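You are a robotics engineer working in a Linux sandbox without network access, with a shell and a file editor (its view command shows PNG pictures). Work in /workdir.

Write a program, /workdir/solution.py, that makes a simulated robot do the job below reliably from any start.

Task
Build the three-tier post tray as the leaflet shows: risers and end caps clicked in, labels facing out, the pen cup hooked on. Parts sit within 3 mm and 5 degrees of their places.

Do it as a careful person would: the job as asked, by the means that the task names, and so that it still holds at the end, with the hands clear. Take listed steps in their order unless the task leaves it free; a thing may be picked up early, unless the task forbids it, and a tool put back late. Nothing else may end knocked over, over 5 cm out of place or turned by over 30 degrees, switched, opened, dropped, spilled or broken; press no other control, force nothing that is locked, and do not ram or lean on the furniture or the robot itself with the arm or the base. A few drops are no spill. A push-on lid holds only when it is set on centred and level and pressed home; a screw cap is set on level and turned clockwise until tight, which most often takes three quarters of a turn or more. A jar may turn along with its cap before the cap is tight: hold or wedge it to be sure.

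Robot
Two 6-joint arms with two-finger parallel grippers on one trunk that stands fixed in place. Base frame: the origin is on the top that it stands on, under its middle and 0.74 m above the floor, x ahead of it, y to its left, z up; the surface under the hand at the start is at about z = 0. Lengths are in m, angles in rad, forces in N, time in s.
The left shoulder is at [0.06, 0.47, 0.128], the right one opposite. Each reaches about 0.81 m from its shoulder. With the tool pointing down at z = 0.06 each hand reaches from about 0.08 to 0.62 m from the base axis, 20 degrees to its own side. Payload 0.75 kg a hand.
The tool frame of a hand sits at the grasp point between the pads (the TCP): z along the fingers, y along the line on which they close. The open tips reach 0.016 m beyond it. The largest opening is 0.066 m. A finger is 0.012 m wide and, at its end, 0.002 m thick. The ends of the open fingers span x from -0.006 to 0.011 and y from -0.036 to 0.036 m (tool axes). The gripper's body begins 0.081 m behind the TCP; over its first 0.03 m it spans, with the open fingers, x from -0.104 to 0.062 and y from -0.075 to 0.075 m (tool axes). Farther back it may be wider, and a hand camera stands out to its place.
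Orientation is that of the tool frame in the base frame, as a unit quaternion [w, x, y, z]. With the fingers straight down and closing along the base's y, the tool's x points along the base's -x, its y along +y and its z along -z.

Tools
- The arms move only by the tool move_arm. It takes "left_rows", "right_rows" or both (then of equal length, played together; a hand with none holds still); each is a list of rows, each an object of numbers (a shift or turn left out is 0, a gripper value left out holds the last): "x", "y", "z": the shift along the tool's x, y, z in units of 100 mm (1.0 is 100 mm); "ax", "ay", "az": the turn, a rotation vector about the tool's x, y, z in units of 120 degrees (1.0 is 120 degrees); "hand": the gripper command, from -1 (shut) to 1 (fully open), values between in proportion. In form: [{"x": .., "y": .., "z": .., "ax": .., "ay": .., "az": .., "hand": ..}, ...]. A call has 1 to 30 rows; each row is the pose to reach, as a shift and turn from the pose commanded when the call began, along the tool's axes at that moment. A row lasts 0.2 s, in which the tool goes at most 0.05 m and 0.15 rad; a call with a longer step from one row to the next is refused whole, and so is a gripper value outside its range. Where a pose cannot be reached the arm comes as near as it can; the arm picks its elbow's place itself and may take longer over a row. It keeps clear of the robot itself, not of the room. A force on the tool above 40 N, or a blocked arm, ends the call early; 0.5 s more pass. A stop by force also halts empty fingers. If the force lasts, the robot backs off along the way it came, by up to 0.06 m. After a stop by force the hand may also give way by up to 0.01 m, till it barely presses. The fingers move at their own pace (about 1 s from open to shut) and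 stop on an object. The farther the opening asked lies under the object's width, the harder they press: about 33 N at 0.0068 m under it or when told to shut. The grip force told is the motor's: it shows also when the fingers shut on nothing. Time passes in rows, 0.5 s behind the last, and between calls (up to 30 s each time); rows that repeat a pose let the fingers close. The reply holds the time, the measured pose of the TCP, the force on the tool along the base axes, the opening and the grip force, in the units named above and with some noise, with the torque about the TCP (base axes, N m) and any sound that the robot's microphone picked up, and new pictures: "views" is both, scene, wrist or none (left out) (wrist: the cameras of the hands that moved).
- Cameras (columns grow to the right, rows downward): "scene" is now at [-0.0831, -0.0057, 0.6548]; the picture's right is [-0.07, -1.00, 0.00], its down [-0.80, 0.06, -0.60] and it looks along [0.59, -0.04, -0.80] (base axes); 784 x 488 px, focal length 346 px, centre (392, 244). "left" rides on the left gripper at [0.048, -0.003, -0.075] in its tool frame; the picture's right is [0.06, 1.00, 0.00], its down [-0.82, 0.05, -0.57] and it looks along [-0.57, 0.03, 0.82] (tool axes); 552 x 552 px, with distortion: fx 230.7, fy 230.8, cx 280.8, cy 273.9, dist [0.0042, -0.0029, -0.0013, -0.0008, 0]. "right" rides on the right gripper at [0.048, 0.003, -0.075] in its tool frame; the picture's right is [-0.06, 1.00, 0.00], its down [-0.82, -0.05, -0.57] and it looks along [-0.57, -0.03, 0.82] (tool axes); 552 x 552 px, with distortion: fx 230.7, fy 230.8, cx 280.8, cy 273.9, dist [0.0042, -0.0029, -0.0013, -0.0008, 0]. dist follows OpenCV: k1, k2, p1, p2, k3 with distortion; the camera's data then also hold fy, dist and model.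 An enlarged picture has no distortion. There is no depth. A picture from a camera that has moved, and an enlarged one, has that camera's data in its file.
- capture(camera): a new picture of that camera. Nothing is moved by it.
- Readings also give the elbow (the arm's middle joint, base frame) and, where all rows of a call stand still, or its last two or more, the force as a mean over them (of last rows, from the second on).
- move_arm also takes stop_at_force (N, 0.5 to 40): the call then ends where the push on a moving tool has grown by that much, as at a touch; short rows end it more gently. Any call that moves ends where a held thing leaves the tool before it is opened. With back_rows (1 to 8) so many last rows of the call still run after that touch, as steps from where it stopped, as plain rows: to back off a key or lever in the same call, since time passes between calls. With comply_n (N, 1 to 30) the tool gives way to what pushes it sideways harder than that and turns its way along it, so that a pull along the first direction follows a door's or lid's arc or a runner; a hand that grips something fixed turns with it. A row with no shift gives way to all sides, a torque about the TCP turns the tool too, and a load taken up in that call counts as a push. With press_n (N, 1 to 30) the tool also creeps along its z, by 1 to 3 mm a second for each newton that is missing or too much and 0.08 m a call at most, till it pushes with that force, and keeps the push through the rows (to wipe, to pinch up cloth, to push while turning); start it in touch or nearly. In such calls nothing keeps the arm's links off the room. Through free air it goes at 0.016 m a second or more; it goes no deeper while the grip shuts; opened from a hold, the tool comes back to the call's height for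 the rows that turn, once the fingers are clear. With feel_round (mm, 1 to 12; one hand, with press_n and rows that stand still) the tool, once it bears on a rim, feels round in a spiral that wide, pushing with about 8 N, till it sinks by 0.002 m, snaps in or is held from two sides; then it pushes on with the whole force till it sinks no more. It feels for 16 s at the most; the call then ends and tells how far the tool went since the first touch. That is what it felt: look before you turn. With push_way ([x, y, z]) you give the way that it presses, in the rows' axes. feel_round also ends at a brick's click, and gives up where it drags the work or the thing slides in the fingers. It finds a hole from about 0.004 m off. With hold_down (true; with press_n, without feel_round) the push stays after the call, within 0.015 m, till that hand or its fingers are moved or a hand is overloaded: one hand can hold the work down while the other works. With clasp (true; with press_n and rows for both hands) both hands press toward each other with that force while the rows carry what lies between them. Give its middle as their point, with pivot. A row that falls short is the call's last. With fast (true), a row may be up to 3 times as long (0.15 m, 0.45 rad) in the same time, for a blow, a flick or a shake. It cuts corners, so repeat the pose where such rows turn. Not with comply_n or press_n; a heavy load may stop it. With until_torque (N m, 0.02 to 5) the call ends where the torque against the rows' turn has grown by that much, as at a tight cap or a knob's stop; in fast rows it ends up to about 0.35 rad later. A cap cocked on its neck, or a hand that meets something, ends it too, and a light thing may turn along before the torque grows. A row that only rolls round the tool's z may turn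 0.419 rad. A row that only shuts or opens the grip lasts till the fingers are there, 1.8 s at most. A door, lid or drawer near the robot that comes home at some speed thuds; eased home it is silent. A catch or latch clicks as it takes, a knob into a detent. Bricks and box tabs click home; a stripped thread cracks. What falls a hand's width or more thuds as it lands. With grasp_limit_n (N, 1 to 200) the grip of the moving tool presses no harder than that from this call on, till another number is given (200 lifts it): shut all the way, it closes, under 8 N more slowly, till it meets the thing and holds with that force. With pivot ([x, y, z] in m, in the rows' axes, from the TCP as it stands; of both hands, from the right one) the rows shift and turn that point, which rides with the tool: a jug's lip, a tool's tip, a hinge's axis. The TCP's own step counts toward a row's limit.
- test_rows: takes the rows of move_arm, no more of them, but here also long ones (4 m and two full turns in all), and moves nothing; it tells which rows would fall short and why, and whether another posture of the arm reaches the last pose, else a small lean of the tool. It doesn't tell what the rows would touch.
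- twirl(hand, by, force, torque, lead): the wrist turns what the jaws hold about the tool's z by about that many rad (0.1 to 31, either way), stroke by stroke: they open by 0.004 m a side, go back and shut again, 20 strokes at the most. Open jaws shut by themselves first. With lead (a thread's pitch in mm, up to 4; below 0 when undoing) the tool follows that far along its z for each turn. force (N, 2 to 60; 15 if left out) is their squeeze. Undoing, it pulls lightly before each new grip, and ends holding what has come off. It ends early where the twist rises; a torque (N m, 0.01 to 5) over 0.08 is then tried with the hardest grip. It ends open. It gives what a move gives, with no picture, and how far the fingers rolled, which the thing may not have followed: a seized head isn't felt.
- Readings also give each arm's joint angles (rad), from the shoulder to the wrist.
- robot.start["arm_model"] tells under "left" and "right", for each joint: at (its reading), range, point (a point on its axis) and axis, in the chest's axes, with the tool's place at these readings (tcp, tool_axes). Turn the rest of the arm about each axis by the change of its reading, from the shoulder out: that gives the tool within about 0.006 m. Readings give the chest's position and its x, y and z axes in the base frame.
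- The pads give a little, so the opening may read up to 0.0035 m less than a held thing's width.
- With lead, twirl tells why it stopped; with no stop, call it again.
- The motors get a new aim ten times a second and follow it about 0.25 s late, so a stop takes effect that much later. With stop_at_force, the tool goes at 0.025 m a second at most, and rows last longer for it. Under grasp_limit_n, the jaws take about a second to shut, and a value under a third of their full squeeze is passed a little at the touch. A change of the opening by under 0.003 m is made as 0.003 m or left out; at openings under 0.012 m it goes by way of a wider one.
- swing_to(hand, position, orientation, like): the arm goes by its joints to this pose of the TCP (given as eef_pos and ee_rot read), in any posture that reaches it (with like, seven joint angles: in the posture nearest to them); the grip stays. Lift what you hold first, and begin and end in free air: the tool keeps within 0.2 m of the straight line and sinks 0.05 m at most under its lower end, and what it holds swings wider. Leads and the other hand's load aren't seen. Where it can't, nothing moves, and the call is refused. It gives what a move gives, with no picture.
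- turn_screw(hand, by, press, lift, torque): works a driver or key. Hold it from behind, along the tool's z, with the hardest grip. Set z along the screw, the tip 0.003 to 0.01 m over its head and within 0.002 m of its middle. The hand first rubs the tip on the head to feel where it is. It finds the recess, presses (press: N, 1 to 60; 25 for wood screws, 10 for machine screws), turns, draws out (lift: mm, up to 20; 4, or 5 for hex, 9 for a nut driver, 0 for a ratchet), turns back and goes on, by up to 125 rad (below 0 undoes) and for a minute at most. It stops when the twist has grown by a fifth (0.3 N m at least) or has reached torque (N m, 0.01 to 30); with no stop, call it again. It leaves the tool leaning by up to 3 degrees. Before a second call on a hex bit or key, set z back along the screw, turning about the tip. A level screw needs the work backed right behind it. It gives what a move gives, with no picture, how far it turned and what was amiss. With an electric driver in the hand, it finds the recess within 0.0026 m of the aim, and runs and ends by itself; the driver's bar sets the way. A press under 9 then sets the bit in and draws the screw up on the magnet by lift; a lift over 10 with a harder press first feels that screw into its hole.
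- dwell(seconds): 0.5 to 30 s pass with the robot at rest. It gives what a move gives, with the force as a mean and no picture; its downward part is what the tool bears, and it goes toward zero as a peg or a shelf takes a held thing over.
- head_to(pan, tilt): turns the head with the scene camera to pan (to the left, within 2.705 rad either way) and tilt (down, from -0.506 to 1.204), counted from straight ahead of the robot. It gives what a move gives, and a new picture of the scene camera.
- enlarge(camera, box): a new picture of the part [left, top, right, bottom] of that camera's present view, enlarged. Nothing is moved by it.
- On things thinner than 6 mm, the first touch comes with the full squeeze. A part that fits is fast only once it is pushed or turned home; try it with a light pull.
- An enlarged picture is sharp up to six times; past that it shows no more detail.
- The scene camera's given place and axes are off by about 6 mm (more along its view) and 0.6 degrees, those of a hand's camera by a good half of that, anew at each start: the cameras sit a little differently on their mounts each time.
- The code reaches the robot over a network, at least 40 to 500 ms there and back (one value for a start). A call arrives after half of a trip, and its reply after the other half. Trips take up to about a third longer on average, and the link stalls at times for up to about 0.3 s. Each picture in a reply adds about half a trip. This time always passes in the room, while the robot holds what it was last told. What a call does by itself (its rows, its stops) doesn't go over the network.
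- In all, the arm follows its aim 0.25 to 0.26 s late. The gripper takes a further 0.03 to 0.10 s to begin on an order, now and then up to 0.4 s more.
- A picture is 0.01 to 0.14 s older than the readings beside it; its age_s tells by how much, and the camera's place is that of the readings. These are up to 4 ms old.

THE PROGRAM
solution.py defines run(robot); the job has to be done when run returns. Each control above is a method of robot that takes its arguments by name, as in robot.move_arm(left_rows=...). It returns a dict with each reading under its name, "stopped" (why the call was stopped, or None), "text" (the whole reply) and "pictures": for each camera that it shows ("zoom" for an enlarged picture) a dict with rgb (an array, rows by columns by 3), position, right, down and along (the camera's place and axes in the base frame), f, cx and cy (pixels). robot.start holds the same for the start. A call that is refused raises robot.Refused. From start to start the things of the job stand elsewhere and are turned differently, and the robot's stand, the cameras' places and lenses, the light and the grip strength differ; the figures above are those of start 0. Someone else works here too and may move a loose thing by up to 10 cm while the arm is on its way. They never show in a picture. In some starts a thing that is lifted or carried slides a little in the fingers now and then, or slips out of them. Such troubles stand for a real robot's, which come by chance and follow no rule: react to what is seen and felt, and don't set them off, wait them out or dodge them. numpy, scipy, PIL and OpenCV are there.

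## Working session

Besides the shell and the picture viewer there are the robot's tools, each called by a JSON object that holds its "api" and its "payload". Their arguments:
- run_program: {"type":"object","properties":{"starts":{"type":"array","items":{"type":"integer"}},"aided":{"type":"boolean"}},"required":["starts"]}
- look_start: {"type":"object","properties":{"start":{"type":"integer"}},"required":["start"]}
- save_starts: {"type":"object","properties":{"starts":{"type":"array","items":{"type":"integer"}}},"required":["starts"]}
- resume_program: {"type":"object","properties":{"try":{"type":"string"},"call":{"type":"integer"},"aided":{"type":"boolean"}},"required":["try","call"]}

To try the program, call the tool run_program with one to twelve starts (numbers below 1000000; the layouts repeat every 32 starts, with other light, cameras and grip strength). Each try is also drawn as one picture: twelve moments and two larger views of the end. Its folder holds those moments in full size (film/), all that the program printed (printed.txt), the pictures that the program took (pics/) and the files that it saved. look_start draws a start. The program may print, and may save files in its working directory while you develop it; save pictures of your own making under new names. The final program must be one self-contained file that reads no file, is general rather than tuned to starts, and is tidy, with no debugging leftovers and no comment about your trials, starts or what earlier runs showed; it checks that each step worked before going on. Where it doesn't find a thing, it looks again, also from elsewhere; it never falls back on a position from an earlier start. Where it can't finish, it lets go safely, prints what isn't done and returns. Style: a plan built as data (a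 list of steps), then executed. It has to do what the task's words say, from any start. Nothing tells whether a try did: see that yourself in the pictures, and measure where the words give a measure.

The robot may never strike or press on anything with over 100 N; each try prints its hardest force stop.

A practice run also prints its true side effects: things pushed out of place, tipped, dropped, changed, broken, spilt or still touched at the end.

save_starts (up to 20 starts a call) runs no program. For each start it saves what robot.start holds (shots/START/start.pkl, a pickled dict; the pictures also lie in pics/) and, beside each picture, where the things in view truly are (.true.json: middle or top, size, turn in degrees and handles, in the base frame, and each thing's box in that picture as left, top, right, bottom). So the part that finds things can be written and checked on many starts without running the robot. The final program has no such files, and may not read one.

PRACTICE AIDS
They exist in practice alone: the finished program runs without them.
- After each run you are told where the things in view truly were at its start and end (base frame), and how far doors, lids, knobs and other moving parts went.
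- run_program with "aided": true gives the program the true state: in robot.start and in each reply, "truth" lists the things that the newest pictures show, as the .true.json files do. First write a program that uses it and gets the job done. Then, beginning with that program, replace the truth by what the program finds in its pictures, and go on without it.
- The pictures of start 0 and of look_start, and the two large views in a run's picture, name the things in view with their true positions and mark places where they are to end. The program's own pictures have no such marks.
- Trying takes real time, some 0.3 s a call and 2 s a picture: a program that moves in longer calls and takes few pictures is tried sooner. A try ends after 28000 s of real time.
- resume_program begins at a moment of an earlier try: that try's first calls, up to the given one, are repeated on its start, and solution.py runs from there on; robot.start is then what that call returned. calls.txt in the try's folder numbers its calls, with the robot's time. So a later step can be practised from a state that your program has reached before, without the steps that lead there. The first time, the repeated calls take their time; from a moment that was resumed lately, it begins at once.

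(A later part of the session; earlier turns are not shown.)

```bash
cd /workdir && cat src/j_job.py
```

```text
# ---------------------------------------------------------------- the plan

@dataclass
class Step:
    """Fit a part whose name begins so into a seat on the carrier; with no carrier, set it out on the table."""

    what: str
    carrier: str = None
    seat: np.ndarray = None
    part: Part = None
    done: bool = False


def leaflet_steps():
    label, tier = place(0, -78.5, 8), place(z=TRAY_HEIGHT + RISER_LENGTH)

    def risers(tray):
        return [Step("riser", tray, place(x, y, TRAY_HEIGHT + RISER_LENGTH / 2)) for x, y in BOSSES]

    return [
        Step("black tray"),
        *risers("black tray"), Step("green label", "black tray", label),
        Step("blue tray", "black tray", tier),
        *risers("blue tray"), Step("yellow label", "blue tray", label),
        Step("orange tray", "blue tray", tier),
        Step("red label", "orange tray", label), *(Step("divider", "orange tray", place(x, 0, 3)) for x in GUIDES),
        Step("pen cup", "orange tray", place(135.8, 0, TRAY_HEIGHT - 67.4)),
        *(Step("end cap", "orange tray", place(x, y, TRAY_HEIGHT)) for x, y in BOSSES),
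    ]


# ---------------------------------------------------------------- carrying the plan out

BETWEEN_THE_ARMS = place(265, 40, FOOT_HEIGHT, -25)
ATTEMPTS = 14


class Job:
    def __init__(self, robot):
        self.cell = Cell(robot)
        self.world, self.parts = self.cell.world, self.cell.parts
        self.site = self.reserved = self.reviewed = None
        self.shaken, self.troubles = False, []

    @property
    def trouble(self):
        return self.troubles[-1] if self.troubles else None

    def prepare(self):
        """Parks the arms, finds all things, ties the cameras to the arms and chooses where to build."""
        cell = self.cell
        cell.link.call("head_to", pan=0.0, tilt=0.95)
        self.review()
        for arm in cell.arms:
            cell.calibrate(arm)
        missing = [part.name for part in self.parts.values() if not part.known and part.shape.radius > 0.05]
        if missing:
            raise Stopped("not found: " + ", ".join(missing))
        for name in ("rack", "stand"):
            view = peek(cell, self.parts[name].middle, RING[::3] * 0.08 + 0.25 * UP)
            if view:
                cell.fit([view], [self.parts[name]])
        self.choose_site()
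        return True

    def loose(self):
        return [part for part in self.cell.movables if part.kind not in TRAYS]

    def choose_site(self):
        tray, loose = self.parts["black tray"], self.loose()
        fixed, small = floor_without(self.cell, [tray, *loose]), [Floor([footprint(part)]) for part in loose]
        moves = lattice((-60, -90, -35), (60, 90, 35), 5)
        sites = np.array([shift(x * MM, y * MM) @ BETWEEN_THE_ARMS @ rz(turn * DEG) for x, y, turn in moves])
        points = tray.shape.dots[tray.shape.dots[:, 2] < 0.001]
        points = np.vstack([cv2.convexHull(tray.shape.hull[:, :2].astype(np.float32))[:, 0], points[::4, :2],
                            points[np.abs(points[:, 1]) > 0.079, :2]])
        points = points @ sites[:, :2, :2].transpose(0, 2, 1) + sites[:, None, :2, 3]
        prices = ((moves / (30, 45, 20)) ** 2).sum(1) + (0.015 / np.maximum(fixed.room(points) - 0.008, 1e-4)) ** 2
        prices += sum(1.0 * (floor.room(points) < 0.03) for floor in small)
        self.site = sites[prices.argmin()]
        self.reserved = [footprint(tray, self.site)]
        log("site", moves[prices.argmin()], prices.min(), fixed.room(points[prices.argmin()]))

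    def review(self):
        """With both arms parked, looks over the table, checks what has changed or is in doubt and finds what is lost."""
        cell, parts = self.cell, [part for part in self.parts.values() if not part.bottom.parent]
        if self.reviewed == cell.link.moves and not any(part.lost or part.doubted for part in parts):
            return
        cell.park()
        view = cell.capture()
        for part in parts:
            if part.lost or part.known and (part.doubted or not (part.parent and part.fitted) and stirred(cell, part, view)):
                self.find(part)
        cell.fit([view], [])
        sketch, self.reviewed = Sketch(cell, view, 2), cell.link.moves
        for part in parts:
            part.backdrop = sketch if part.known else part.backdrop

    def find(self, part):
        """Looks for a thing from the head; then, if it is missing or in doubt, with the hands' cameras."""
        cell = self.cell
        if part.origin:
            self.world.put(part, *part.origin, doubt(1.5, 1, 2, 2))
        there = locate(cell, part, cell.overview)
        if not there and (there is False or part.doubted) and cell.board.known and part.searches < 3:
            part.searches += 1
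            spots = [np.array([x, y, 0]) for x in (0.47, 0.2) for y in (0, -0.28, 0.28)]
            for spot in [part.middle] * part.known + sorted(spots, key=lambda spot: norm(spot - part.middle)):
                offsets = np.vstack([RING * 0.1 + height * UP for height in (0.26, 0.36)])
                view = peek(cell, spot, cell.chance.permutation(offsets)[:12 // part.searches])
                if view:
                    cell.fit([view], [])
                    verdict = locate(cell, part, view)
                    there = there if verdict is None else verdict
                    if there is not False:
                        break
            cell.park()
        part.lost, part.doubted, part.origin = there is False, False, None
        log("found", part.name, there, twist(part.world) * U6)

    def read(self, label):
        """Makes sure which face of a label bears the text."""
        for side in (1, -1):
            if not label.read:
                ways = [apply(pose(label.world[:3, :3]), (x, y * side, 0)) for x in (-0.04, 0, 0.04) for y in (0.1, -0.1)]
                view = peek(self.cell, label.middle, [way + height * UP for way in ways[::1 if side > 0 else 2]
                                                      for height in (0.15, 0.2)])
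                if view:
                    self.cell.fit([view], [label])
                    read_label(self.cell, label, self.cell.enlarge(view, apply(label.world, label.shape.corners), 3))
        if not label.read:
            raise Stopped(f"the {label.name}'s text does not show")

    def lay(self, part, grasp, wary):
        log("== lay", part.name, grasp.arm.side, twist(grasp.tool) * U6, grasp.cost, twist(grasp.end) * U6)
        part.moves += 1
        take(self.cell, part, grasp, wary)
        set_down(self.cell, grasp.arm, grasp.end)

    def goal(self, part):
        """Where a part will end, or one like it."""
        where, steps = np.eye(4), leaflet_steps()
        step = next(step for step in steps[::-1] if part.name.startswith(step.what))
        while step.carrier:
            where = step.seat @ where
            step = next(each for each in steps if each.what == step.carrier)
        return (self.parts["black tray"].world if self.parts["black tray"].fitted else self.site) @ where

    def shift_aside(self, part, wary, goal, fitting=True):
        """Lays a part down where it is better to take, or else first moves a neighbour that is in the hand's way."""
        grasp = way_round(self.cell, part, goal, self.reserved, fitting)
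        if grasp:
            return self.lay(part, grasp, wary)
        near = [other for other in self.loose() if 0 < norm(other.middle - part.middle) < part.shape.radius + 0.12]
        for other in near:
            other.lost = True
        helps = near and way_round(self.cell, part, goal, self.reserved, fitting)
        for other in near:
            other.lost = False
        for other in sorted(near if helps else [], key=lambda other: norm(other.middle - part.middle)):
            reserved = self.reserved + [part.middle + RING * (part.shape.radius + 0.06)]
            grasp = way_round(self.cell, other, self.goal(other), reserved, True)
            if grasp:
                return self.lay(other, grasp, wary)
        part.doubted = True
        raise Blocked(f"no hand gets at the {part.name}")

    def detour(self, part, grasp):
        """A grasp to lay the part down first, if that is much easier than the given one; or else None."""
        detour = grasp.cost > 5 and way_round(self.cell, part, grasp.end, self.reserved, grasp.fitting)
        return detour if detour and detour.cost + 1 + part.moves < grasp.cost else None

    def hemmed_in(self, part):
        """Whether the finished stack would keep the hands from a loose part."""
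        if part.moves or Floor(self.reserved).room(footprint(part)) > 0.1:
            return False
        self.cell.fixtures.append(Frame("stack", self.site, None, stack_shape()))
        grasp = choose_grasp(self.cell, part, [part.world])
        self.cell.fixtures.pop()
        return not grasp or grasp.cost > 7

    def set_out(self, step, wary):
        """Clears the site and sets the bottom tray on it."""
        tray = step.part = self.parts[step.what]
        if not tray.known:
            raise Stopped(f"the {tray.name} is not in sight")
        near = [part for part in self.loose() if Floor(self.reserved).room(footprint(part)) < 0.025]
        for part in near or filter(self.hemmed_in, self.loose()):
            grasp = part.moves < 4 and way_round(self.cell, part, self.goal(part), self.reserved, True)
            if grasp:
                return self.lay(part, grasp, wary)
        off = twist(inv(self.site) @ tray.world)
        if norm(off[:2]) < 0.012 and abs(off[5]) < 7 * DEG:
            tray.fitted = True
            return True
        if near:
            return self.shift_aside(near[0], wary, self.goal(near[0]))
        if floor_without(self.cell, [tray]).room(apply(self.site, tray.shape.dots)) < 0.008:
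            return self.choose_site()
        grasp = choose_grasp(self.cell, tray, [self.site])
        if not grasp:
            return self.shift_aside(tray, wary, self.site, False)
        return self.lay(tray, self.detour(tray, grasp) or grasp, wary)

    def seated(self, step):
        """Looks at the step's part and tells whether it sits in its seat."""
        part, carrier = step.part, self.parts[step.carrier]
        (due, share), _ = self.cell.watch(part, carrier)
        if due > 10 and share < 0.12 and not part.clicked:
            part.doubted = True
            self.find(part)
        miss = misfit(part, carrier, step.seat)
        log("  seated", due, share, miss.ravel())
        return part.known and (part.clicked or max(np.abs(miss[:, :2]).max(), miss[:, 2].max()) < 2.6)

    def finish(self, step):
        """Presses home a part that has been let go in its seat and has yet to click, and checks that it sits."""
        part, carrier = step.part, self.parts[step.carrier]
        if part.kind in (RISER, CAP) and not part.clicked and part.presses < 3:
            part.presses += 1
            return press(self.cell, part, 24 + 6 * min(part.presses, 2))
        part.fitted = self.seated(step)
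        if part.clicked:
            goals = carrier.world @ step.seat @ np.array(part.kind.turns)
            self.world.put(part, min(goals, key=lambda goal: norm(twist(inv(goal) @ part.world))), carrier,
                           doubt(0.3, 0.3, 0.4, 0))
        elif part.known:
            self.world.put(part, part.world, carrier if part.fitted else None, doubt(1, 1, 0.5, 0.5))
        return part.fitted

    def fit(self, step, wary):
        """Does the next thing toward getting a part into the step's seat; tells whether it is there."""
        cell, carrier = self.cell, self.parts[step.carrier]
        if not carrier.known:
            raise Stopped(f"the {carrier.name} is not in sight")
        if step.part and step.part.known and step.part.parent is carrier:
            return self.finish(step)
        goal = carrier.world @ step.seat
        parts = [part for part in self.world.things if part.name.startswith(step.what) and not part.fitted]
        if not parts:
            raise Stopped(f"no {step.what} is in sight")
        parts.sort(key=lambda part: norm(part.middle - goal[:3, 3]))
        parts = [part for part in parts if part.parent is None] + [part for part in parts if part.parent][:3]
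        if not parts[0].read:
            return self.read(parts[0])
        grasps = [(choose_grasp(cell, part, [goal], fitting=True), part) for part in parts]
        grasp, step.part = min(grasps, key=lambda pair: pair[0].cost - 3 * (pair[1].parent is None) if pair[0] else np.inf)
        if not grasp:
            return self.shift_aside(step.part, wary, goal)
        detour = self.detour(step.part, grasp)
        if detour:
            return self.lay(step.part, detour, wary)
        log("== fit", step.part.name, grasp.arm.side, twist(grasp.tool) * U6, grasp.opening, grasp.cost)
        take(cell, step.part, grasp, wary)
        insert(cell, grasp.arm, carrier, step.seat, wary)

    def recover(self):
        """After a mishap: notes where it was, frees the hands of what they no longer hold and draws them up."""
        for arm in self.cell.arms:
            if arm.held and not arm.holding:
                log("dropped", arm.held.name, arm.opening)
                self.world.put(arm.held, arm.held.world, None, np.zeros(6))
                arm.held.lost, arm.held = True, None
            if not arm.parked:
                arm.shunned.append(arm.joints)
                arm.trim, arm.anchored = np.clip(arm.trim, -0.015, 0.015), False
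                if not arm.held:
                    arm.grip(min(arm.opening + 0.01, WIDEST))
                with suppress(Stopped):
                    arm.move(shift(z=0.025) @ arm.hand.world, learn=0)

    def put_away(self, arm):
        """Frees a hand of its part: into the holder that it came from, on the table, or as a last resort anywhere."""
        cell, part = self.cell, arm.held
        where, holder = part.origin
        arm.releases = max(arm.releases + 1, 4 * isinstance(self.trouble, Misheld))
        if holder and arm.releases < 2:
            return insert(cell, arm, holder, inv(holder.world) @ where, False)
        if arm.releases < 4:
            poses, prices = free_poses(cell, part, self.reserved)
            if not arm.grasp.fitting:
                poses, prices = np.vstack([poses, [arm.grasp.end]]), np.append(prices, -2)
            tools = poses[:, None] @ np.array(part.kind.turns) @ inv(part.local)
            found = first_free(cell, arm, tools, ease(arm, tools, part.kind) + prices[:, None], [arm.grasp.opening],
                               [part], need=-0.003)
            if found:
                return set_down(cell, arm, poses[found[1][0]])
        return put_back(cell, arm) if arm.releases < 6 else let_down(cell, arm)

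    def advance(self, step):
        """One move toward a step; tells whether the step is done."""
        arm, wary = self.cell.holder, sum(isinstance(trouble, Unclear) for trouble in self.troubles) < 3
        if not arm:
            self.review()
            return self.fit(step, wary) if step.carrier else self.set_out(step, wary)
        hopeless = arm.releases or len(self.troubles) % 4 == 0 or isinstance(self.trouble, Blocked)
        if arm.held is not step.part or not arm.grasp.fitting or hopeless:
            return self.put_away(arm)
        if self.parts[step.carrier].bottom.doubted:
            self.review()
        return insert(self.cell, arm, self.parts[step.carrier], step.seat, wary)

    def clear_hands(self):
        if self.cell.holder:
            return self.put_away(self.cell.holder)
        self.cell.park()
        return True

    def persist(self, action, *arguments):
        """Repeats an action until it reports success, recovering from mishaps; tells whether it did."""
        link, self.troubles, moments = self.cell.link, [], []
        for arm in self.cell.arms:
            arm.shunned = []
        for _ in range(3 * ATTEMPTS):
            try:
                if self.shaken:
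                    self.shaken = False
                    self.recover()
                if action(*arguments):
                    return True
            except (Stopped, link.robot.Refused, ValueError, cv2.error) as trouble:
                print("Trouble:", trouble)
                self.shaken = True
                self.troubles.append(trouble)
                moments.append(link.moves)
                if len(moments) == ATTEMPTS or moments.count(link.moves) == 3:
                    break
        return False


def run(robot):
    steps, job = leaflet_steps(), Job(robot)
    last_look = [step for step in steps if step.what.endswith(("label", "divider", "cup"))]
    if job.persist(job.prepare):
        for step in steps + last_look:
            step.done = job.persist(job.advance, step)
            log("#### step", step.what, step.done)
            if not step.done and step.what.endswith(("tray", "riser")):
                break
    job.persist(job.clear_hands)
    undone = [step.what + (f" on the {step.carrier}" if step.carrier else "") for step in steps
              if not step.done or step.part.kind in (RISER, CAP) and not step.part.clicked]
    print("Not done: " + "; ".join(undone) if undone else "The post tray is built.")
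```

```bash
cd /workdir && for s in 52 57; do echo == $s; cat runs/022_start$s/printed.txt | head; grep -n -i "green\|ink\|#### step" runs/022_start$s/log.txt | head -40 | cut -c1-200; done
```

```text
== 52
Not done: green label on the black tray
40:#14    guess green label [183.9 -357.0 28.0] 120 180 cover 0.89 due 143 share 0.37 merit 1.20
41:#14    guess green label [183.9 -357.0 28.0] -60 180 cover 0.89 due 143 share 0.37 merit 1.20
42:#14    guess green label [183.9 -357.0 0.0] 120 0 cover 0.88 due 97 share 0.59 merit 1.53
43:#14    guess green label [183.9 -357.0 0.0] -60 0 cover 0.88 due 97 share 0.59 merit 1.53
44:#14    slot green label 0.8114 1.0187056
45:#14 found green label True [182.2 -356.0 1.6 -0.1 0.8 -61.6]
55:#15    ink 0.53 2.87
62:#16    ink 0.38 1.06
107:#69 #### step black tray True
134:#98 #### step riser True
161:#127 #### step riser True
189:#157 #### step riser True
216:#188 #### step riser True
217:#188 Trouble: the green label's text does not show
218:#188 Trouble: the green label's text does not show
219:#188 Trouble: the green label's text does not show
220:#188 #### step green label False
247:#226 #### step blue tray True
274:#255 #### step riser True
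301:#284 #### step riser True
328:#313 #### step riser True
355:#342 #### step riser True
381:#374 #### step yellow label True
406:#405 #### step orange tray True
432:#435 #### step red label True
457:#469 #### step divider True
482:#503 #### step divider True
509:#534 #### step pen cup True
548:#582 #### step end cap True
575:#615 #### step end cap True
602:#649 #### step end cap True
629:#685 #### step end cap True
630:#685 Trouble: the green label's text does not show
631:#685 Trouble: the green label's text does not show
632:#685 Trouble: the green label's text does not show
633:#685 #### step green label False
635:#686 #### step yellow label True
637:#687 #### step red label True
639:#688 #### step divider True
641:#689 #### step divider True
== 57
Not done: green label on the black tray
50:#14    guess green label [200.7 -359.4 28.0] 120 180 cover 0.87 due 164 share 0.26 merit 1.05
51:#14    guess green label [200.7 -359.4 28.0] -60 180 cover 0.87 due 164 share 0.26 merit 1.05
52:#14    guess green label [200.7 -359.4 0.0] 120 0 cover 0.86 due 101 share 0.44 merit 1.35
53:#14    guess green label [200.7 -359.4 0.0] -60 0 cover 0.86 due 101 share 0.44 merit 1.35
54:#14    slot green label 0.8168 1.0219035
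55:#14 found green label True [199.5 -358.9 -0.0 2.2 -0.7 -63.2]
61:#15    ink 0.15 1.08
72:#16    ink 0.67 3.1
117:#73 #### step black tray True
150:#131 #### step riser True
177:#166 #### step riser True
204:#199 #### step riser True
231:#231 #### step riser True
232:#231 Trouble: the green label's text does not show
233:#231 Trouble: the green label's text does not show
234:#231 Trouble: the green label's text does not show
235:#231 #### step green label False
262:#265 #### step blue tray True
301:#312 #### step riser True
331:#355 #### step riser True
358:#384 #### step riser True
397:#424 #### step riser True
423:#456 #### step yellow label True
448:#491 #### step orange tray True
474:#522 #### step red label True
499:#556 #### step divider True
524:#590 #### step divider True
549:#624 #### step pen cup True
576:#663 #### step end cap True
603:#701 #### step end cap True
630:#734 #### step end cap True
657:#769 #### step end cap True
658:#769 Trouble: the green label's text does not show
659:#769 Trouble: the green label's text does not show
660:#769 Trouble: the green label's text does not show
661:#769 #### step green label False
663:#770 #### step yellow label True
690:#800 #### step red label True
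692:#801 #### step divider True
694:#802 #### step divider True
```

```bash
cd /workdir && grep -n -i "red label\|ink\|slot" runs/022_start55/log.txt | head -60 | cut -c1-200
```

```text
47:#14    slot green label 0.7837 1.0256917
48:#14    ink 0.39 1.06
54:#15    slot yellow label 0.7353 1.0440183
55:#15    ink 0.31 2.43
57:#16    guess red label [173.7 -304.7 28.0] 140 180 cover 0.95 due 168 share 0.41 merit 1.31
58:#16    guess red label [173.7 -304.7 28.0] -40 180 cover 0.95 due 168 share 0.41 merit 1.31
59:#16    guess red label [173.7 -304.7 0.0] 140 0 cover 0.95 due 113 share 0.64 merit 1.67
60:#16    guess red label [173.7 -304.7 0.0] -40 0 cover 0.95 due 113 share 0.64 merit 1.67
61:#16    slot red label 0.8449 1.0265571
62:#16    ink 0.12 1.27
63:#16 found red label True [173.1 -303.8 1.1 0.6 0.5 -38.6]
470:#541 == fit red label right [-0.8 0.0 24.9 0.0 168.5 0.0] 0.028 1.0803
519:#590 #### step red label True
708:#827 #### step red label True
```

```bash
cd /workdir && cat src/i_skills.py
```

```text
# ---------------------------------------------------------------- taking, fitting and pressing parts

def peek(cell, point, offsets):
    """Brings a hand's camera to one of the offsets from a point, looking at it; returns the view from there."""
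    turns = np.array([rz(yaw * DEG) @ ry(math.pi - slant) for yaw in range(0, 360, 15) for slant in (-0.3, 0, 0.3, 0.6)])
    best = None
    for arm in (arm for arm in cell.arms if not arm.held):
        tools = np.repeat(turns[None], len(offsets), 0)
        tools[..., :3, 3] = point + np.array(offsets)[:, None] - turns[:, :3, :3] @ arm.lens[:3, 3]
        x, y, z = np.einsum("oi,otij->jot", -np.array(offsets), (tools @ arm.lens)[..., :3, :3])
        aside = np.hypot(x, y + 0.3 * z) / np.maximum(z, 1e-3)
        found = first_free(cell, arm, tools, ease(arm, tools) + np.where(aside < 0.55, 4 * aside ** 2, np.inf), [WIDEST],
                           need=0.03)
        if found and (not best or found[0] < best[0]):
            best = found[0], arm, tools[found[1]]
    if best:
        cell.travel(best[1], best[1].reach(best[2]), WIDEST)
    return best and cell.capture(best[1])


def settle(arm, goal, keys=((0, 0, 0),), slack=(1.3, 1.3), axes=np.eye(4), tries=6):
    """Corrects the hand until the key points (in its frame) lie within the slack (mm along the axes) of the goal's."""
    for _ in range(tries):
        miss = (apply(arm.hand.world, keys) - apply(goal, keys)) @ axes[:3, :3] / MM
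        good = np.linalg.norm(miss[:, :2] / slack, axis=1).max() < 1 and np.abs(miss[:, 2]).max() < 2
        if good and norm(rotvec(inv(goal) @ arm.hand.world)) < 1.2 * DEG:
            break
        arm.move(goal)
        if arm.touching:
            break


def check_table(cell, skip):
    """Stops if the head's camera shows that a loose thing is no longer where it was."""
    view = cell.capture()
    for part in cell.movables:
        if part is not skip and stirred(cell, part, view):
            saved = cell.world.saved()
            due, share = confirm(cell, part, view)
            cell.world.restore(saved)
            if due > 20 and share < 0.2:
                part.doubted = True
                raise Unclear(f"the {part.name} has been moved")


def take(cell, part, grasp, wary):
    """Grips the part, lifts it and looks how it lies in the hand. A wary hand gives up on a poor sight of it."""
    arm, kind = grasp.arm, part.kind

    def goal(height):
        return shift(z=height) @ part.world @ grasp.start @ grasp.tool

    def look():
        (due, share), (_, base) = cell.look(arm, part, part.bottom)
        log("  look", due, share, base, twist(inv(arm.hand.world) @ goal(0)) * U6)
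        if due > 8 and max(share, min(2 * share, base)) < (0.22 if wary else 0.08):
            raise Unclear(f"the {part.name} is not where it was")

    def miss():
        return twist(inv(arm.hand.world) @ goal(0)) * (1, 0, 1, 0, 1, 0)

    part.doubted = True
    cell.travel(arm, arm.reach(goal(HOVER[2])), grasp.opening)
    look()
    if wary:
        check_table(cell, part)
    for height, slack in ((0.018, 2), (0, 1.5)):
        settle(arm, goal(height), slack=(slack, slack), tries=3)
        look()
    if norm(miss()[:3]) > 0.003:
        settle(arm, goal(0), tries=3)
    offset = miss()
    if norm(offset[:3]) > 0.0045:
        raise Stopped(f"the hand does not get to the {part.name}")
    arm.grip(0)
    log("  grip", arm.opening, arm.squeeze)
    if not max(grasp.width - 0.004, 0.0007) < arm.opening < max(grasp.width + 0.0006, 0.006):
        raise Stopped(f"the fingers missed the {part.name}")
    offset[[1, 3]] = np.sign(apply(inv(grasp.tool), part.shape.middle)[1]) * np.multiply(kind.droop, (MM, DEG))
    unsure = np.array([0.8, 0.3, 0.8, 0.5, 1.2, 0.5]) * (3 if kind in TRAYS else 1) * np.repeat([MM, DEG], 3)
    part.origin = part.world, part.parent
    cell.world.put(part, arm.hand.world @ untwist(offset) @ inv(grasp.tool), arm.hand, unsure + np.abs(offset) / 5,
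                   arm.hand.world)
    arm.held, arm.grasp, arm.gripped, arm.taken, arm.releases = part, grasp, arm.opening, arm.hand.world, 0
    arm.move(shift(*HOVER * (1 + kind.mass)) @ arm.hand.world, learn=0)
    (due, share), = observe(cell, arm)
    if wary and due > 15 and share < 0.22:
        raise Misheld(f"the {part.name} does not lie in the hand as it should")


def observe(cell, arm, *others):
    """Checks that the hand still has its part, and looks how it lies there and where the other things are."""
    part, world = arm.held, cell.world
    if not arm.holding:
        raise Stopped(f"the {part.name} has slipped out")
    views = [cell.capture(arm)]
    if part.kind in (*TRAYS, CUP, DIVIDER):
        views.append(cell.close_up(part, *others))
    if part.kind is CAP:
        views.append(cell.enlarge(arm.view, footprint(part), 3))
    before, best = world.saved(), None
    for slide, swing in ((0.3, 0.4), (5, 8)):
        world.restore(before)
        world.loosen(part, np.array([slide * MM, 0, slide * MM, 0, swing * DEG, 0]), arm.hand.world)
        support = cell.fit(views, [part, *others])
        log("  held", slide, support, twist(part.local @ arm.grasp.tool) * U6)
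        if not best or support[0][1] > 1.15 * best[0][0][1] + 0.03:
            best = support, world.saved()
    world.restore(best[1])
    return best[0]


def pinpoint(cell, arm, carrier, seat):
    """Fits the held part and its seat to close views, from the hand and from the head, of where they are to meet."""
    part, world = arm.held, cell.world
    near = (np.array(part.kind.keys)[:, None] + lattice((-18, -18, -8), (18, 18, 45), 99)).reshape(-1, 3) * MM
    views = [cell.enlarge(view, apply(carrier.world @ seat, near), most) for view, most in ((arm.view, 3), (cell.overview, 6))]
    world.loosen(arm.foot, doubt(1, 1, 0, 0))
    world.loosen(carrier.bottom, doubt(0.5, 0, 0, 0))
    world.loosen(part, np.array([0.5 * MM, 0.2 * MM, 0.5 * MM, 0, DEG, 0]), arm.hand.world)
    cell.fit(views, [part, carrier])
    log("  pinpoint", [[e.support(t) for t in (part, carrier)] for e in world.edges], misfit(part, carrier, seat).ravel())


def let_go(cell, arm, where, carrier):
    part, tool = arm.held, inv(arm.held.local)
    arm.grip(arm.grasp.opening)
    arm.held = part.origin = None
    cell.world.put(part, where, carrier, doubt(1.2, 1.5, 1.2, 0.8))
    arm.move(shift(*HOVER) @ where @ tool)


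def misfit(part, carrier, seat):
    """Where the part's key points are from their seats, in mm along the carrier's axes."""
    keys = np.array(part.kind.keys) * MM
    misses = [apply(inv(carrier.world) @ part.world @ turn, keys) - apply(seat, keys) for turn in part.kind.turns]
    return min(misses, key=norm) / MM


class Seeker:
    """Chooses where to aim a part, from where it has failed to go in and how it drifted on its way down."""

    def __init__(self, chance, slack):
        self.slack, self.seats, self.weights = np.array(slack), chance.normal(0, 1, (400, 2)), np.ones(400)
        self.drift, self.aim = np.zeros(2), np.zeros(2)

    def learn(self, above, landed, entered):
        self.drift += 0.6 * (np.clip(landed - above, -2, 2) - self.drift)
        self.aim = -self.drift
        if not entered:
            self.weights[lengths(self.seats - landed / self.slack) < 1.1] *= 0.15
            self.aim += self.seats[(self.weights @ (lengths(self.seats[:, None] - self.seats) < 1)).argmax()] * self.slack


def insert(cell, arm, carrier, seat, wary):
    """Lowers the held part into its seat on the carrier, pushes it home and lets go."""
    part, grasp = arm.held, arm.grasp
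    kind, clicks = part.kind, cell.link.clicks
    tools = carrier.world @ seat @ np.array(kind.turns) @ inv(part.local)
    lift = kind.approach(carrier.world)
    found = first_free(cell, arm, tools, ease(arm, tools, kind, lift), [grasp.opening, grasp.width + 0.004], [part],
                       lift, 1e-5)
    if not found:
        raise Blocked(f"no room for the hand where the {part.name} goes")
    turn, seeker, way_in = kind.turns[found[1][0]], Seeker(cell.chance, kind.slack), np.array(kind.way_in)

    def goal(way):
        """The hand's pose with the part so many mm from its first touch."""
        return carrier.world @ place(*way + np.append(seeker.aim, kind.entry)) @ seat @ turn @ inv(part.local)

    def line_up(way, wider):
        settle(arm, goal(way), apply(part.local, np.array(kind.keys) * MM), np.multiply(kind.slack, wider),
               carrier.world, 3 if wider > 1 else 7)

    def sink(depth, gap=0.002):
        arm.move(goal(np.append(way_in[-1, :2], -depth)), learn=0, gap=gap)

    def look():
        support = observe(cell, arm, carrier)[1]
        log("  seat", misfit(part, carrier, seat).ravel())
        return support

    def aside():
        return misfit(part, carrier, seat)[:, :2].mean(0)

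    def height():
        return misfit(part, carrier, seat)[:, 2].max() - kind.entry

    def entered():
        log("  down", misfit(part, carrier, seat).ravel(), arm.force)
        return cell.link.clicks > clicks or height() < -4.5

    def tip():
        return arm.hand.world[:3, 3] if kind in TRAYS else apply(carrier.world @ seat, np.mean(kind.keys, axis=0) * MM)

    def feel():
        """Lowers the part gently from where it is lined up, and on if it enters; tells where it came down."""
        for way in way_in[1:]:
            arm.move(goal(way), learn=0, gap=0.002)
            if height() > way[2] + 4:
                return aside() - way[:2]
        sink(3)
        landed = aside() * (way_in[-1, :2] == 0)
        if not entered() and arm.force[2] < 7:
            sink(7)
        if not entered():
            arm.push((1, 2, 3), tip())
        if entered():
            sink(kind.entry + 2, 0.004)
        return landed

    def lower(exact):
        line_up(way_in[0] + 4 * UP, 2)
        look()
        if part.shape.radius < 0.06:
            pinpoint(cell, arm, carrier, seat)
        line_up(way_in[0], 1)
        log("  lined", seeker.aim, misfit(part, carrier, seat).ravel())
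        above, landed = aside() - way_in[0, :2], feel()
        look()
        if not entered():
            seeker.learn(above, landed, False)
        elif exact and np.abs(aside() * kind.slides).max() > 1.5:
            seeker.learn(above, aside(), True)
        else:
            return True

    cell.travel(arm, arm.reach(goal(kind.stand_off)))
    due, share = look()
    if wary and due > 25 and share < 0.12:
        carrier.bottom.doubted = True
        raise Unclear(f"the {carrier.name} is not where it was")
    try:
        if not any(lower(attempt < 3) for attempt in range(4)):
            arm.move(goal(kind.stand_off * UP))
            arm.move(goal(kind.stand_off))
            raise Stopped(f"the {part.name} does not go in")
        if kind.push and cell.link.clicks == clicks and carrier.kind in TRAYS:
            arm.push(kind.push * np.array([0.3, 0.6, 0.8, 1]), tip())
            log("  pushed", misfit(part, carrier, seat).ravel(), arm.force)
            arm.relax()
    except Stopped:
        if cell.link.clicks == clicks:
            raise
    let_go(cell, arm, carrier.world @ seat @ turn, carrier)
    part.clicked, part.doubted = cell.link.clicks > clicks, False
    cell.look(arm, part)
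    log("  after", cell.world.support(part), misfit(part, carrier, seat).ravel())


def press(cell, part, force):
    """Presses a riser down by its shoulder, or a cap by its top, with the fingertips until it clicks."""
    opening, upright = 0.0085 * (part.kind is RISER), np.sign(part.world[2, 2])
    point = np.array([0, 0, upright * RISER_LENGTH / 2 * MM if opening else part.shape.most[2]])
    holds = np.array([shift(*point) @ (np.eye(4) if upright > 0 else OVER) @ turn @ ry(math.pi - slant) @
                      shift(-0.0012 - 0.004 * min(slant / 0.15, 1), 0, -0.0167) for slant in np.arange(9) * 0.1 for turn in SPINS])
    tools, best, clicks = shift(z=0.004) @ part.world @ holds, None, cell.link.clicks
    for arm in cell.arms:
        found = first_free(cell, arm, tools, ease(arm, tools, lift=0.02 * UP), [opening], [part], 0.02 * UP)
        if found and (not best or found[0] < best[0]):
            best = found[0], arm, holds[found[1]]
    if not best:
        raise Stopped(f"no hand gets at the {part.name}")
    _, arm, hold = best
    wider = opening + 0.008 * (opening > 0)
    cell.travel(arm, arm.reach(shift(z=0.02) @ part.world @ hold), wider)
    cell.look(arm, part)
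    settle(arm, shift(z=0.014 if opening else 0.005) @ part.world @ hold, [(0, 0, 0.0167)], (1, 1))
    arm.move(shift(z=0.003 if opening else 0) @ part.world @ hold, learn=0, gap=0.004)
    if opening:
        arm.grip(opening)
    joints = arm.reach(part.world @ hold)
    for push in np.arange(6, force + 1, 6):
        arm.push([push], apply(part.world, point), joints)
        log("  press", push, twist(inv(part.world @ hold) @ arm.hand.world) * U6, arm.force, arm.opening)
        strayed = apply(arm.hand.world @ inv(hold), point) - apply(part.world, point)
        part.clicked = cell.link.clicks > clicks
        part.doubted = not part.clicked and norm(strayed / (4, 4, 7)) > MM
        if part.clicked or part.doubted:
            break
    arm.relax(wider)
    arm.move(shift(z=0.025) @ part.world @ hold, wider)


def set_down(cell, arm, where):
    """Lays the held part on the table. A tray that droops far is left to the table to straighten."""
    part = arm.held

    def hold():
        droop = norm(rotvec(part.local @ arm.grasp.tool)) * (part.kind in TRAYS)
        return inv(blend(inv(arm.grasp.tool), part.local, 10 * DEG / max(droop, 10 * DEG)))

    def goal(height):
        sunk = min(footprint(part, where @ hold() @ part.local)[:, 2].min(), 0)
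        return shift(z=height - sunk * (height > 0)) @ where @ hold()

    tools = where @ np.array(part.kind.turns) @ hold()
    found = first_free(cell, arm, tools, ease(arm, tools, part.kind), [arm.grasp.opening], [part], need=-0.003)
    if not found:
        raise Blocked(f"no room for the hand where the {part.name} is to lie")
    where = where @ part.kind.turns[found[1][0]]
    cell.travel(arm, arm.reach(goal(0.025)))
    observe(cell, arm)
    settle(arm, goal(0.01), slack=(3, 3), tries=2)
    arm.move(goal(-0.0015), learn=0, gap=0.004)
    part.local = inv(hold())
    if footprint(part)[:, 2].min() > 0.001:
        arm.move(goal(-0.0015), gap=0.004)
    where = shift(*(part.middle - apply(where, part.shape.middle))[:2]) @ where
    let_go(cell, arm, where, None)
    cell.world.loosen(part, doubt(2, 0, 0, 2))
    cell.look(arm, part)
    log("  laid", cell.world.support(part), twist(part.world) * U6)


def put_back(cell, arm):
    """Takes the hand back to where it gripped its part, and lets go there."""
    part = arm.held
    if norm((arm.hand.world - arm.taken)[:2, 3]) > 0.015:
        cell.travel(arm, arm.reach(shift(*HOVER * (1 + arm.load)) @ arm.taken))
    if arm.hand.world[2, 3] > arm.taken[2, 3] + 0.018:
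        settle(arm, shift(z=0.018) @ arm.taken, tries=3)
    arm.move(arm.taken, learn=0, gap=0.004)
    part.local = inv(arm.hand.world) @ part.origin[0]
    let_go(cell, arm, *part.origin)


def let_down(cell, arm):
    """Lowers the held part onto whatever is under it, and lets go."""
    part = arm.held
    with suppress(Stopped):
        for _ in range(80):
            if arm.touching or footprint(part)[:, 2].min() < 0:
                break
            arm.move(shift(z=-0.006) @ arm.hand.world, learn=0)
    let_go(cell, arm, part.world, None)
```

```bash
cd /workdir && cat src/f_cell.py src/h_grasp.py
```

```text
# ---------------------------------------------------------------- both arms, the cameras and the room

class Cell:
    """The robot with what it knows of the table: looks, and moves clear of everything."""

    def __init__(self, robot):
        self.link, self.world = Link(robot), World()
        self.arms = self.link.arms = [Arm(self.link, self.world, side) for side in ("left", "right")]
        self.head = self.world.add(Frame("head", camera_pose(robot.start["pictures"]["scene"])), np.zeros(6))
        self.eye = self.world.add(Frame("eye", np.eye(4), self.head), doubt(7, 7, 0.7, 0.7))
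        room = Shape().box((-150, 60), (-60, 60), (0, 30), GREY).box((-150, 35), (-35, 35), (0, 700), GREY)
        for side in (-1, 1):
            room.box((-150, 10), (side * 405, side * 535), (0, 75), GREY)
            for height, radius in ((10, 106), (85, 68), (260, 52)):
                room.cone(60, side * 470, (0, height), (radius, radius), GREY)
        self.parts = kit()
        for part in self.parts.values():
            self.world.add(part, doubt(0.5, 0.3, 0.8, 0.5))
        self.board = Frame("leaflet's board", np.eye(4), self.parts["leaflet"], board_shape())
        wall = Shape().box((190, 300), (-1100, 1100), (0, 900), WHITE).done()
        self.fixtures = [Frame("robot", np.eye(4), None, room.done()), self.board,
                         Frame("wall", inv(LEAFLET.rests[0]), self.board, wall)]
        self.overview, self.gains, self.chance = None, {}, np.random.default_rng(1)

    def other(self, arm):
        return self.arms[1 - self.arms.index(arm)]

    @property
    def movables(self):
        """The parts that lie about on the table."""
        return [part for part in self.world.things if part.parent is None and part.kind.holds and not part.fitted]

    @property
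    def holder(self):
        return next((arm for arm in self.arms if arm.held), None)

    def family(self, part):
        return [thing for thing in self.world.things if thing.rides(part)]

    def view(self, picture, camera):
        view = View(picture, camera)
        for arm in self.arms:
            arm.cover(view)
        return view

    def capture(self, arm=None):
        name = arm.side if arm else "scene"
        reply = self.link.call("capture", camera=name)
        if not arm:
            self.head.local = camera_pose(reply["pictures"][name])
        view = self.view(reply["pictures"][name], arm.camera if arm else self.eye)
        if arm:
            arm.view = view
        else:
            self.overview = view
        return view

    def enlarge(self, view, points, most=5.0):
        """A closer picture, from the camera of the view, that holds these points."""
        pixels = np.clip(view.pixels(points)[0], 0, view.size)
        zoom = np.clip((view.size / (np.ptp(pixels, axis=0) + 16)).min(), 1.01, most)
        size = np.rint(view.size / zoom)
        corner = np.clip(np.rint((pixels.min(0) + pixels.max(0) - size) / 2), 0, view.size - size)
        name = next((arm.side for arm in self.arms if arm.camera is view.camera), "scene")
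        reply = self.link.call("enlarge", camera=name, box=[int(k) for k in (*corner, *(corner + size))])
        return self.view(reply["pictures"]["zoom"], view.camera)

    def fit(self, views, focus):
        """Fits all that shows, leaving out what does not match; tells the share of matched edges of each focus."""
        world = self.world
        wanted = [thing for thing in world.things if any(view.shows(thing) for view in views)]
        for thing in wanted:
            world.loosen(thing, doubt(0.1, 0.05, 0.03, 0.03) * (1 if thing.parent is None else 0.3))
        coarsest = 1.0
        for view in views:
            for thing in focus:
                depth = view.pixels(apply(thing.world, thing.shape.middle))[1]
                coarsest = max(coarsest, 0.45 * world.unsure(thing, view.camera) * view.f / max(depth, 0.06))
        saved, tries = world.saved(), []
        for scale in [scale for scale in (3, 7) if 1.4 * scale < coarsest] + [min(coarsest, 12)]:
            world.restore(saved)
            world.fit(views, wanted, scale)
            shares = [world.support(*things)[1] for things in (wanted, focus or wanted)]
            tries.append((sum(shares), scale, {thing: world.support(thing) for thing in wanted}, world.saved()))
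            if min(shares) > 0.5:
                break
        _, scale, support, fitted = max(tries, key=lambda each: each[0])
        world.restore(fitted)
        matched = [thing for thing, (due, share) in support.items() if share > 0.15 or due < 8]
        if len(matched) < len(wanted):
            world.restore(saved)
            world.fit(views, matched, scale)
        return [support.get(thing, (0, 0)) for thing in focus]

    def look(self, arm, *focus):
        return self.fit([self.capture(arm)], focus)

    def close_up(self, *things):
        return self.enlarge(self.overview, np.vstack([apply(thing.world, thing.shape.corners) for thing in things]))

    def watch(self, *focus):
        return self.fit([self.close_up(*focus)], focus)

    def clearance(self, arm, joints, opening, held=None, skip=()):
        """Least gap between the arm, with a held (shape, pose in the hand), and all things but the skipped ones."""
        tool, centres, radii = arm.balls(joints, opening)
        limbs = len(centres) - len(FINGER_DOTS) * 2 - len(PALM_DOTS)
        own = np.arange(len(centres)) >= len(centres) - limbs
        if held:
            dots = apply(tool @ held[1], held[0].dots)
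            centres, radii = np.vstack([centres, dots]), np.append(radii, np.zeros(len(dots)))
            own = np.append(own, np.zeros(len(dots), bool))
        least = min((centres[:, 2] - radii).min(), arm.leeway(joints, opening), 0.05)
        for thing in self.world.things + self.fixtures:
            if thing in skip or thing.rides(arm.hand) or not thing.known:
                continue
            local, shape = apply(inv(thing.world), centres), thing.shape
            near = np.maximum(shape.least - local, local - shape.most).max(1) - radii < least
            if thing is self.fixtures[0]:
                near &= ~own
            if near.any():
                least = min(least, (shape.distance(local[near]) - radii[near]).min())
        other = self.other(arm)
        _, others, sizes = other.balls(other.joints, other.opening)
        gaps = np.linalg.norm(centres[::3, None] - others[::3], axis=2) - radii[::3, None] - sizes[::3]
        return min(least, gaps.min() - 0.03)

    def route(self, arm, goal, opening):
        """Joint readings of a free way to the goal, by way of raised postures or a searched detour where needed."""
        held = arm.held and (arm.held.shape, arm.held.local)

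        def gap(joints):
            return self.clearance(arm, joints, opening, held)

        def free(first, second):
            count = 2 + int(np.abs((second - first) * (0.7, 0.7, 0.5, 0.2, 0.25, 0.2)).sum() / 0.025)
            return all(gap(joints) >= min([0.022] + [room - 0.3 * abs(room) - 0.001 + 0.03 * norm(joints - end)
                                                     for end, room in ends])
                       for joints in np.linspace(first, second, count + 1)[1:])

        def ladder(joints):
            """Ways to postures one above the other: straight up as far as the arm reaches, then leaning back."""
            ways = [[joints]]
            for rise in (0.035, 0.04, 0.05, 0.06, 0.07):
                last = ways[-1][-1]
                upright = arm.solve(shift(z=rise) @ arm.balls(last, 0)[0], 0.04)
                back = np.clip(last + rise * np.array([0, -2.5, 0.5, 0, 2, 0]), LOWEST - 0.04, HIGHEST + 0.04)
                rung = next((rung for rung in [upright, back][int(not upright[2] > 0.6):] if free(last, rung)), None)
                if rung is None:
                    break
                ways.append(ways[-1] + [rung])
            return ways

        def shortened(way):
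            if len(way) < 3:
                return way
            skip = next(k for k in range(len(way) - 1, 0, -1) if k == 1 or free(way[0], way[k]))
            return way[:1] + shortened(way[skip:])

        ends = [(joints, gap(joints)) for joints in (arm.joints, goal)]
        if free(arm.joints, goal):
            return [goal]
        outs, ins = trees = ladder(arm.joints), ladder(goal)
        for a, b in sorted(np.ndindex(len(outs), len(ins)), key=sum)[1:]:
            if free(outs[a][-1], ins[b][-1]):
                return outs[a][1:] + ins[b][::-1]
        for turn in range(600):
            target = self.chance.dirichlet((0.6, 0.6, 0.6)) @ [arm.joints, goal, PARKED] + self.chance.normal(0, 0.25, 6)
            way = min(trees[turn % 2], key=lambda way: norm(way[-1] - target))
            step = np.clip(way[-1] + unit(target - way[-1]) * self.chance.uniform(0.08, 0.5), LOWEST, HIGHEST)
            if free(way[-1], step):
                trees[turn % 2].append(way + [step])
                rest = min(trees[1 - turn % 2], key=lambda other: norm(other[-1] - step))
                if free(step, rest[-1]):
                    return shortened((way + [step] + rest[::-1])[::-1 if turn % 2 else 1])[1:]
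        raise Stopped(f"no free way for the {arm.side} arm")

    def travel(self, arm, goal, opening=None):
        other = self.other(arm)
        if not other.parked and goal is not PARKED:
            self.travel(other, PARKED)
        arm.follow(self.route(arm, goal, max(arm.opening, opening or 0)), opening)

    def park(self):
        for arm in self.arms:
            if not arm.parked:
                self.travel(arm, PARKED)

    def calibrate(self, arm):
        """Finds where a hand's camera sits on the hand, by the open fingers as seen against several backgrounds."""
        views = [View(self.link.robot.start["pictures"][arm.side], arm.camera)]
        for posture in (PARKED, PARKED - np.sign(arm.mount[1, 3]) * np.array([0.5, 0, 0, 0, 0, 0])):
            self.travel(arm, posture, WIDEST)
            views.append(self.capture(arm))
        match, lens = arm.find_fingers(views)
        log("fingers", match, twist(inv(arm.lens) @ lens) * U6)
        if match > 0.4:
            arm.camera.local = lens

# ---------------------------------------------------------------- choosing grasps

HOVER = 0.035 * UP
BACKS = [(back * MM, spread * MM) for spread in (20, 10) for back in (0, 4, 8, 11, 13, 14.5, 16, 17.5)]
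PALM_CORNERS = np.array([(-0.104, 0, -0.081), (0.062, 0, -0.081), (0.064, 0, -0.064)])


@dataclass
class Grasp:
    """An arm, the pose of its hand in a part's frame, the part's width there, and where the part is to go."""

    arm: Arm
    tool: np.ndarray
    width: float
    opening: float
    start: np.ndarray
    end: np.ndarray
    fitting: bool
    cost: float


def grips(kind, fitting):
    """All poses of a hand on a kind of part, with the width and the price of each."""
    most = 11 if fitting or kind in TRAYS else 17 if kind is RISER else 31
    rows = [(place(*point) @ CLOSING[axis] @ rz(flip * DEG) @ ry(math.pi - tilt), width * MM, worse)
            for point, axis, width, worse in kind.holds if worse < 1 or not fitting
            for flip in (0, 180)[:1 if len(kind.turns) > 2 else 2] for tilt in np.arange(-most, most + 1) * 0.1]
    return (np.array(column) for column in zip(*rows))


def ease(arm, tools, kind=FIXED, lift=HOVER):
    """The price of each pose of a hand with a kind of part, reached from above; infinite where it cannot be."""
    prices = np.full(tools.shape[:-2], np.inf)
    fair = (tools[..., 2, 2] < -0.42) & (np.abs(tools[..., 2, 1]) < 0.3)
    fair &= (tools[..., 2, :3] @ PALM_CORNERS.T).min(-1) + tools[..., 2, 3] > -0.003
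    tools = tools[fair]
    slant = np.arctan2(-tools[:, 2, 0], -tools[:, 2, 2])
    price = np.maximum(arm.price(tools), arm.price(shift(*lift) @ tools))
    price += (np.maximum(lengths(tools[:, :2, 3] - arm.mount[:2, 3]) - 0.75 + 0.35 * kind.mass, 0) / 0.02) ** 2
    prices[fair] = np.nan_to_num(price + (slant - kind.tilt) ** 2 + 2 * np.minimum(slant - kind.tilt, 0) ** 2, nan=np.inf)
    return prices


def hold_prices(arm, kind, poses, tools, lift=HOVER):
    """For each pose of a part and each grip, the price of the best way to hold it so."""
    return ease(arm, np.array(poses)[:, None, None] @ (np.array(kind.turns) @ tools[:, None]), kind, lift).min(2)


def first_free(cell, arm, tools, prices, openings, skip=(), lift=HOVER, need=0.0012):
    """Price and index of the best pose in which the hand touches nothing, with a price on small gaps."""
    best = None
    for index in zip(*np.unravel_index(np.argsort(prices, axis=None)[:10], prices.shape)):
        if prices[index] >= (best[0] if best else np.inf):
            break
        gap = np.inf
        for way, opening in [(0 * lift, opening) for opening in openings] + [(lift, openings[0])]:
            if gap >= need:
                gap = min(gap, cell.clearance(arm, arm.solve(shift(*way) @ tools[index]), opening, skip=skip))
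        if gap >= need and (not best or prices[index] + need / gap < best[0]):
            best = prices[index] + need / gap, index
    return best


def pinching(cell, part, tools, width, opening):
    """For each pose of a hand, an infinite price if its fingers would close on a neighbour along with the part."""
    sweep = lattice((0.001, width / 2, 0.0155), (0.001, opening / 2, 0.0155), 0.002)
    tips = np.array([apply(tool, np.vstack([sweep, sweep * (1, -1, 1)])) for tool in tools])
    gaps = [thing.shape.distance(apply(inv(thing.world), tips.reshape(-1, 3))) for thing in cell.world.things
            if 0 < norm(thing.middle - part.middle) < thing.shape.radius + part.shape.radius]
    return np.where((np.reshape(gaps, (-1, *tips.shape[:2])) < 0).any((0, 2)), np.inf, 0)


def choose_grasp(cell, part, ends, prices=(0.0,), fitting=False, skip=()):
    """The best grasp to take a part to one of some poses, where the skipped things will be gone; or else None."""
    kind, turns, ends = part.kind, np.array(part.kind.turns), np.array(ends)
    tools, widths, worse = grips(kind, fitting)
    lift = kind.approach(ends[0]) if fitting else HOVER
    bounds = np.array([worse + hold_prices(arm, kind, [part.world], tools)[0] +
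                       (hold_prices(arm, kind, ends, tools, lift) + np.array(prices)[:, None]).min(0) for arm in cell.arms])
    best = None
    for side, number in zip(*np.unravel_index(np.argsort(bounds, axis=None), bounds.shape)):
        arm, width = cell.arms[side], widths[number]
        if bounds[side, number] + 0.15 >= (best.cost if best else np.inf):
            break
        for back, spread in BACKS:
            extra = worse[number] + (back / (0.006 if kind in TRAYS else 0.025)) ** 2 + 60 * (0.02 - spread)
            if best and bounds[side, number] - worse[number] + extra + 0.1 >= best.cost:
                continue
            tool, opening = tools[number] @ shift(z=-back), min(width + spread, WIDEST)
            starts, finals = part.world @ turns @ tool, ends[:, None] @ turns @ tool
            veto = 0 if part.parent else pinching(cell, part, starts, width, opening)
            start = first_free(cell, arm, starts, ease(arm, starts, kind) + veto, [opening])
            final = start and first_free(cell, arm, finals, ease(arm, finals, kind, lift) + np.array(prices)[:, None],
                                         [opening, width + 0.004], (part, *skip), lift)
            if final and (not best or extra + start[0] + final[0] < best.cost):
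                best = Grasp(arm, tool, width, opening, turns[start[1]], ends[final[1][0]], fitting,
                             extra + start[0] + final[0])
    return best


class Floor:
    """A map of the bare table: how far each point is from the nearest thing."""

    CELL = 0.003

    def __init__(self, footprints):
        taken = np.ones(np.ceil(np.ptp(WORK_AREA, axis=0) / self.CELL).astype(int)[::-1], np.uint8)
        for points in footprints:
            cv2.fillConvexPoly(taken, cv2.convexHull(np.rint((points[:, :2] - WORK_AREA[0]) / self.CELL).astype(np.int32)), 0)
        self.map = (ndimage.distance_transform_edt(taken) - ndimage.distance_transform_edt(1 - taken)) * self.CELL

    def room(self, points):
        """The least distance of the points along the last axis but one."""
        cells = np.clip(np.rint((points[..., :2] - WORK_AREA[0]) / self.CELL), 0, np.array(self.map.shape[::-1]) - 1)
        return self.map[cells[..., 1].astype(int), cells[..., 0].astype(int)].min(-1)


def footprint(thing, where=None):
    return apply(thing.world if where is None else where, thing.shape.hull)


def floor_without(cell, parts):
    things = [thing for thing in cell.world.things + [cell.board] if not any(thing.rides(part) for part in parts)]
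    return Floor([footprint(thing) for thing in things] + cell.fixtures[0].shape.hulls)


def free_poses(cell, part, reserved):
    """Poses in which a part can be laid down on the bare table, away from the reserved floor, with their prices."""
    floor, spots = floor_without(cell, [part]), lattice((0.1, -0.36, 0), (0.54, 0.36, 0), 0.015)
    radius, big = part.shape.radius, part.kind in TRAYS
    room, apart = floor.room(spots[:, None]), 1.0 if big else Floor(reserved).room(spots[:, None])
    prices = 0.03 / np.maximum(room - radius * (0.4 if big else 1), 1e-4) + 0.06 / np.maximum(apart - radius, 1e-4)
    prices = prices + 1.5 * np.linalg.norm(spots - part.middle, axis=1)
    poses, costs = [], []
    for _ in range(7):
        spot, price = spots[prices.argmin()], prices.min()
        prices[np.linalg.norm(spots - spot, axis=1) < (0.03 if big else 0.09)] = np.inf
        for rest in part.kind.rests[:4]:
            for yaw in np.arange(0, 360, 15) * DEG:
                where = part.resting(rz(yaw) @ rest, spot)
                if price < 6 and lean(rest) < 2 and floor.room(apply(where, part.shape.dots)) > 0.012:
                    poses.append(where)
                    costs.append(price)
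    return np.reshape(poses, (-1, 4, 4)), np.array(costs)


def way_round(cell, part, goal, reserved, fitting):
    """A grasp to lay a part down so that it gets to its goal from there with the fewest further grasps."""
    kind, turns = part.kind, np.array(part.kind.turns)
    poses, prices = free_poses(cell, part, reserved)
    if not len(poses):
        return None

    def table(places, fitting):
        tools, _, worse = grips(kind, fitting)
        return np.hstack([hold_prices(arm, kind, places, tools) + worse / 2 for arm in cell.arms])

    def last(arm, tool, width, worse):
        tools, lift = goal @ turns @ tool @ shift(z=-0.013), kind.approach(goal)
        found = first_free(cell, arm, tools, ease(arm, tools, kind, lift), [width + 0.01], cell.movables, lift)
        return found[0] + worse / 2 if found else np.inf

    loose = table(poses, False)
    direct = (table(poses, fitting) + [last(arm, *grip) for arm in cell.arms for grip in zip(*grips(kind, fitting))]).min(1)
    totals, home, proven = (table([part.world], False) + loose).min(1) + prices + direct, (part.world, part.parent), 0
    direct += 3
    for index in np.argsort(totals)[:min(30, np.isfinite(totals).sum())]:
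        if proven < 4:
            part.put(poses[index])
            onward = choose_grasp(cell, part, [goal], fitting=fitting, skip=cell.movables)
            direct[index], proven = (onward.cost, proven + 1) if onward else (direct[index] + 9, proven)
    part.put(*home)
    further = np.array([((row + loose).min(1) + prices + direct).min() for row in loose]) + 4
    return choose_grasp(cell, part, poses, prices + np.minimum(direct, further))
```

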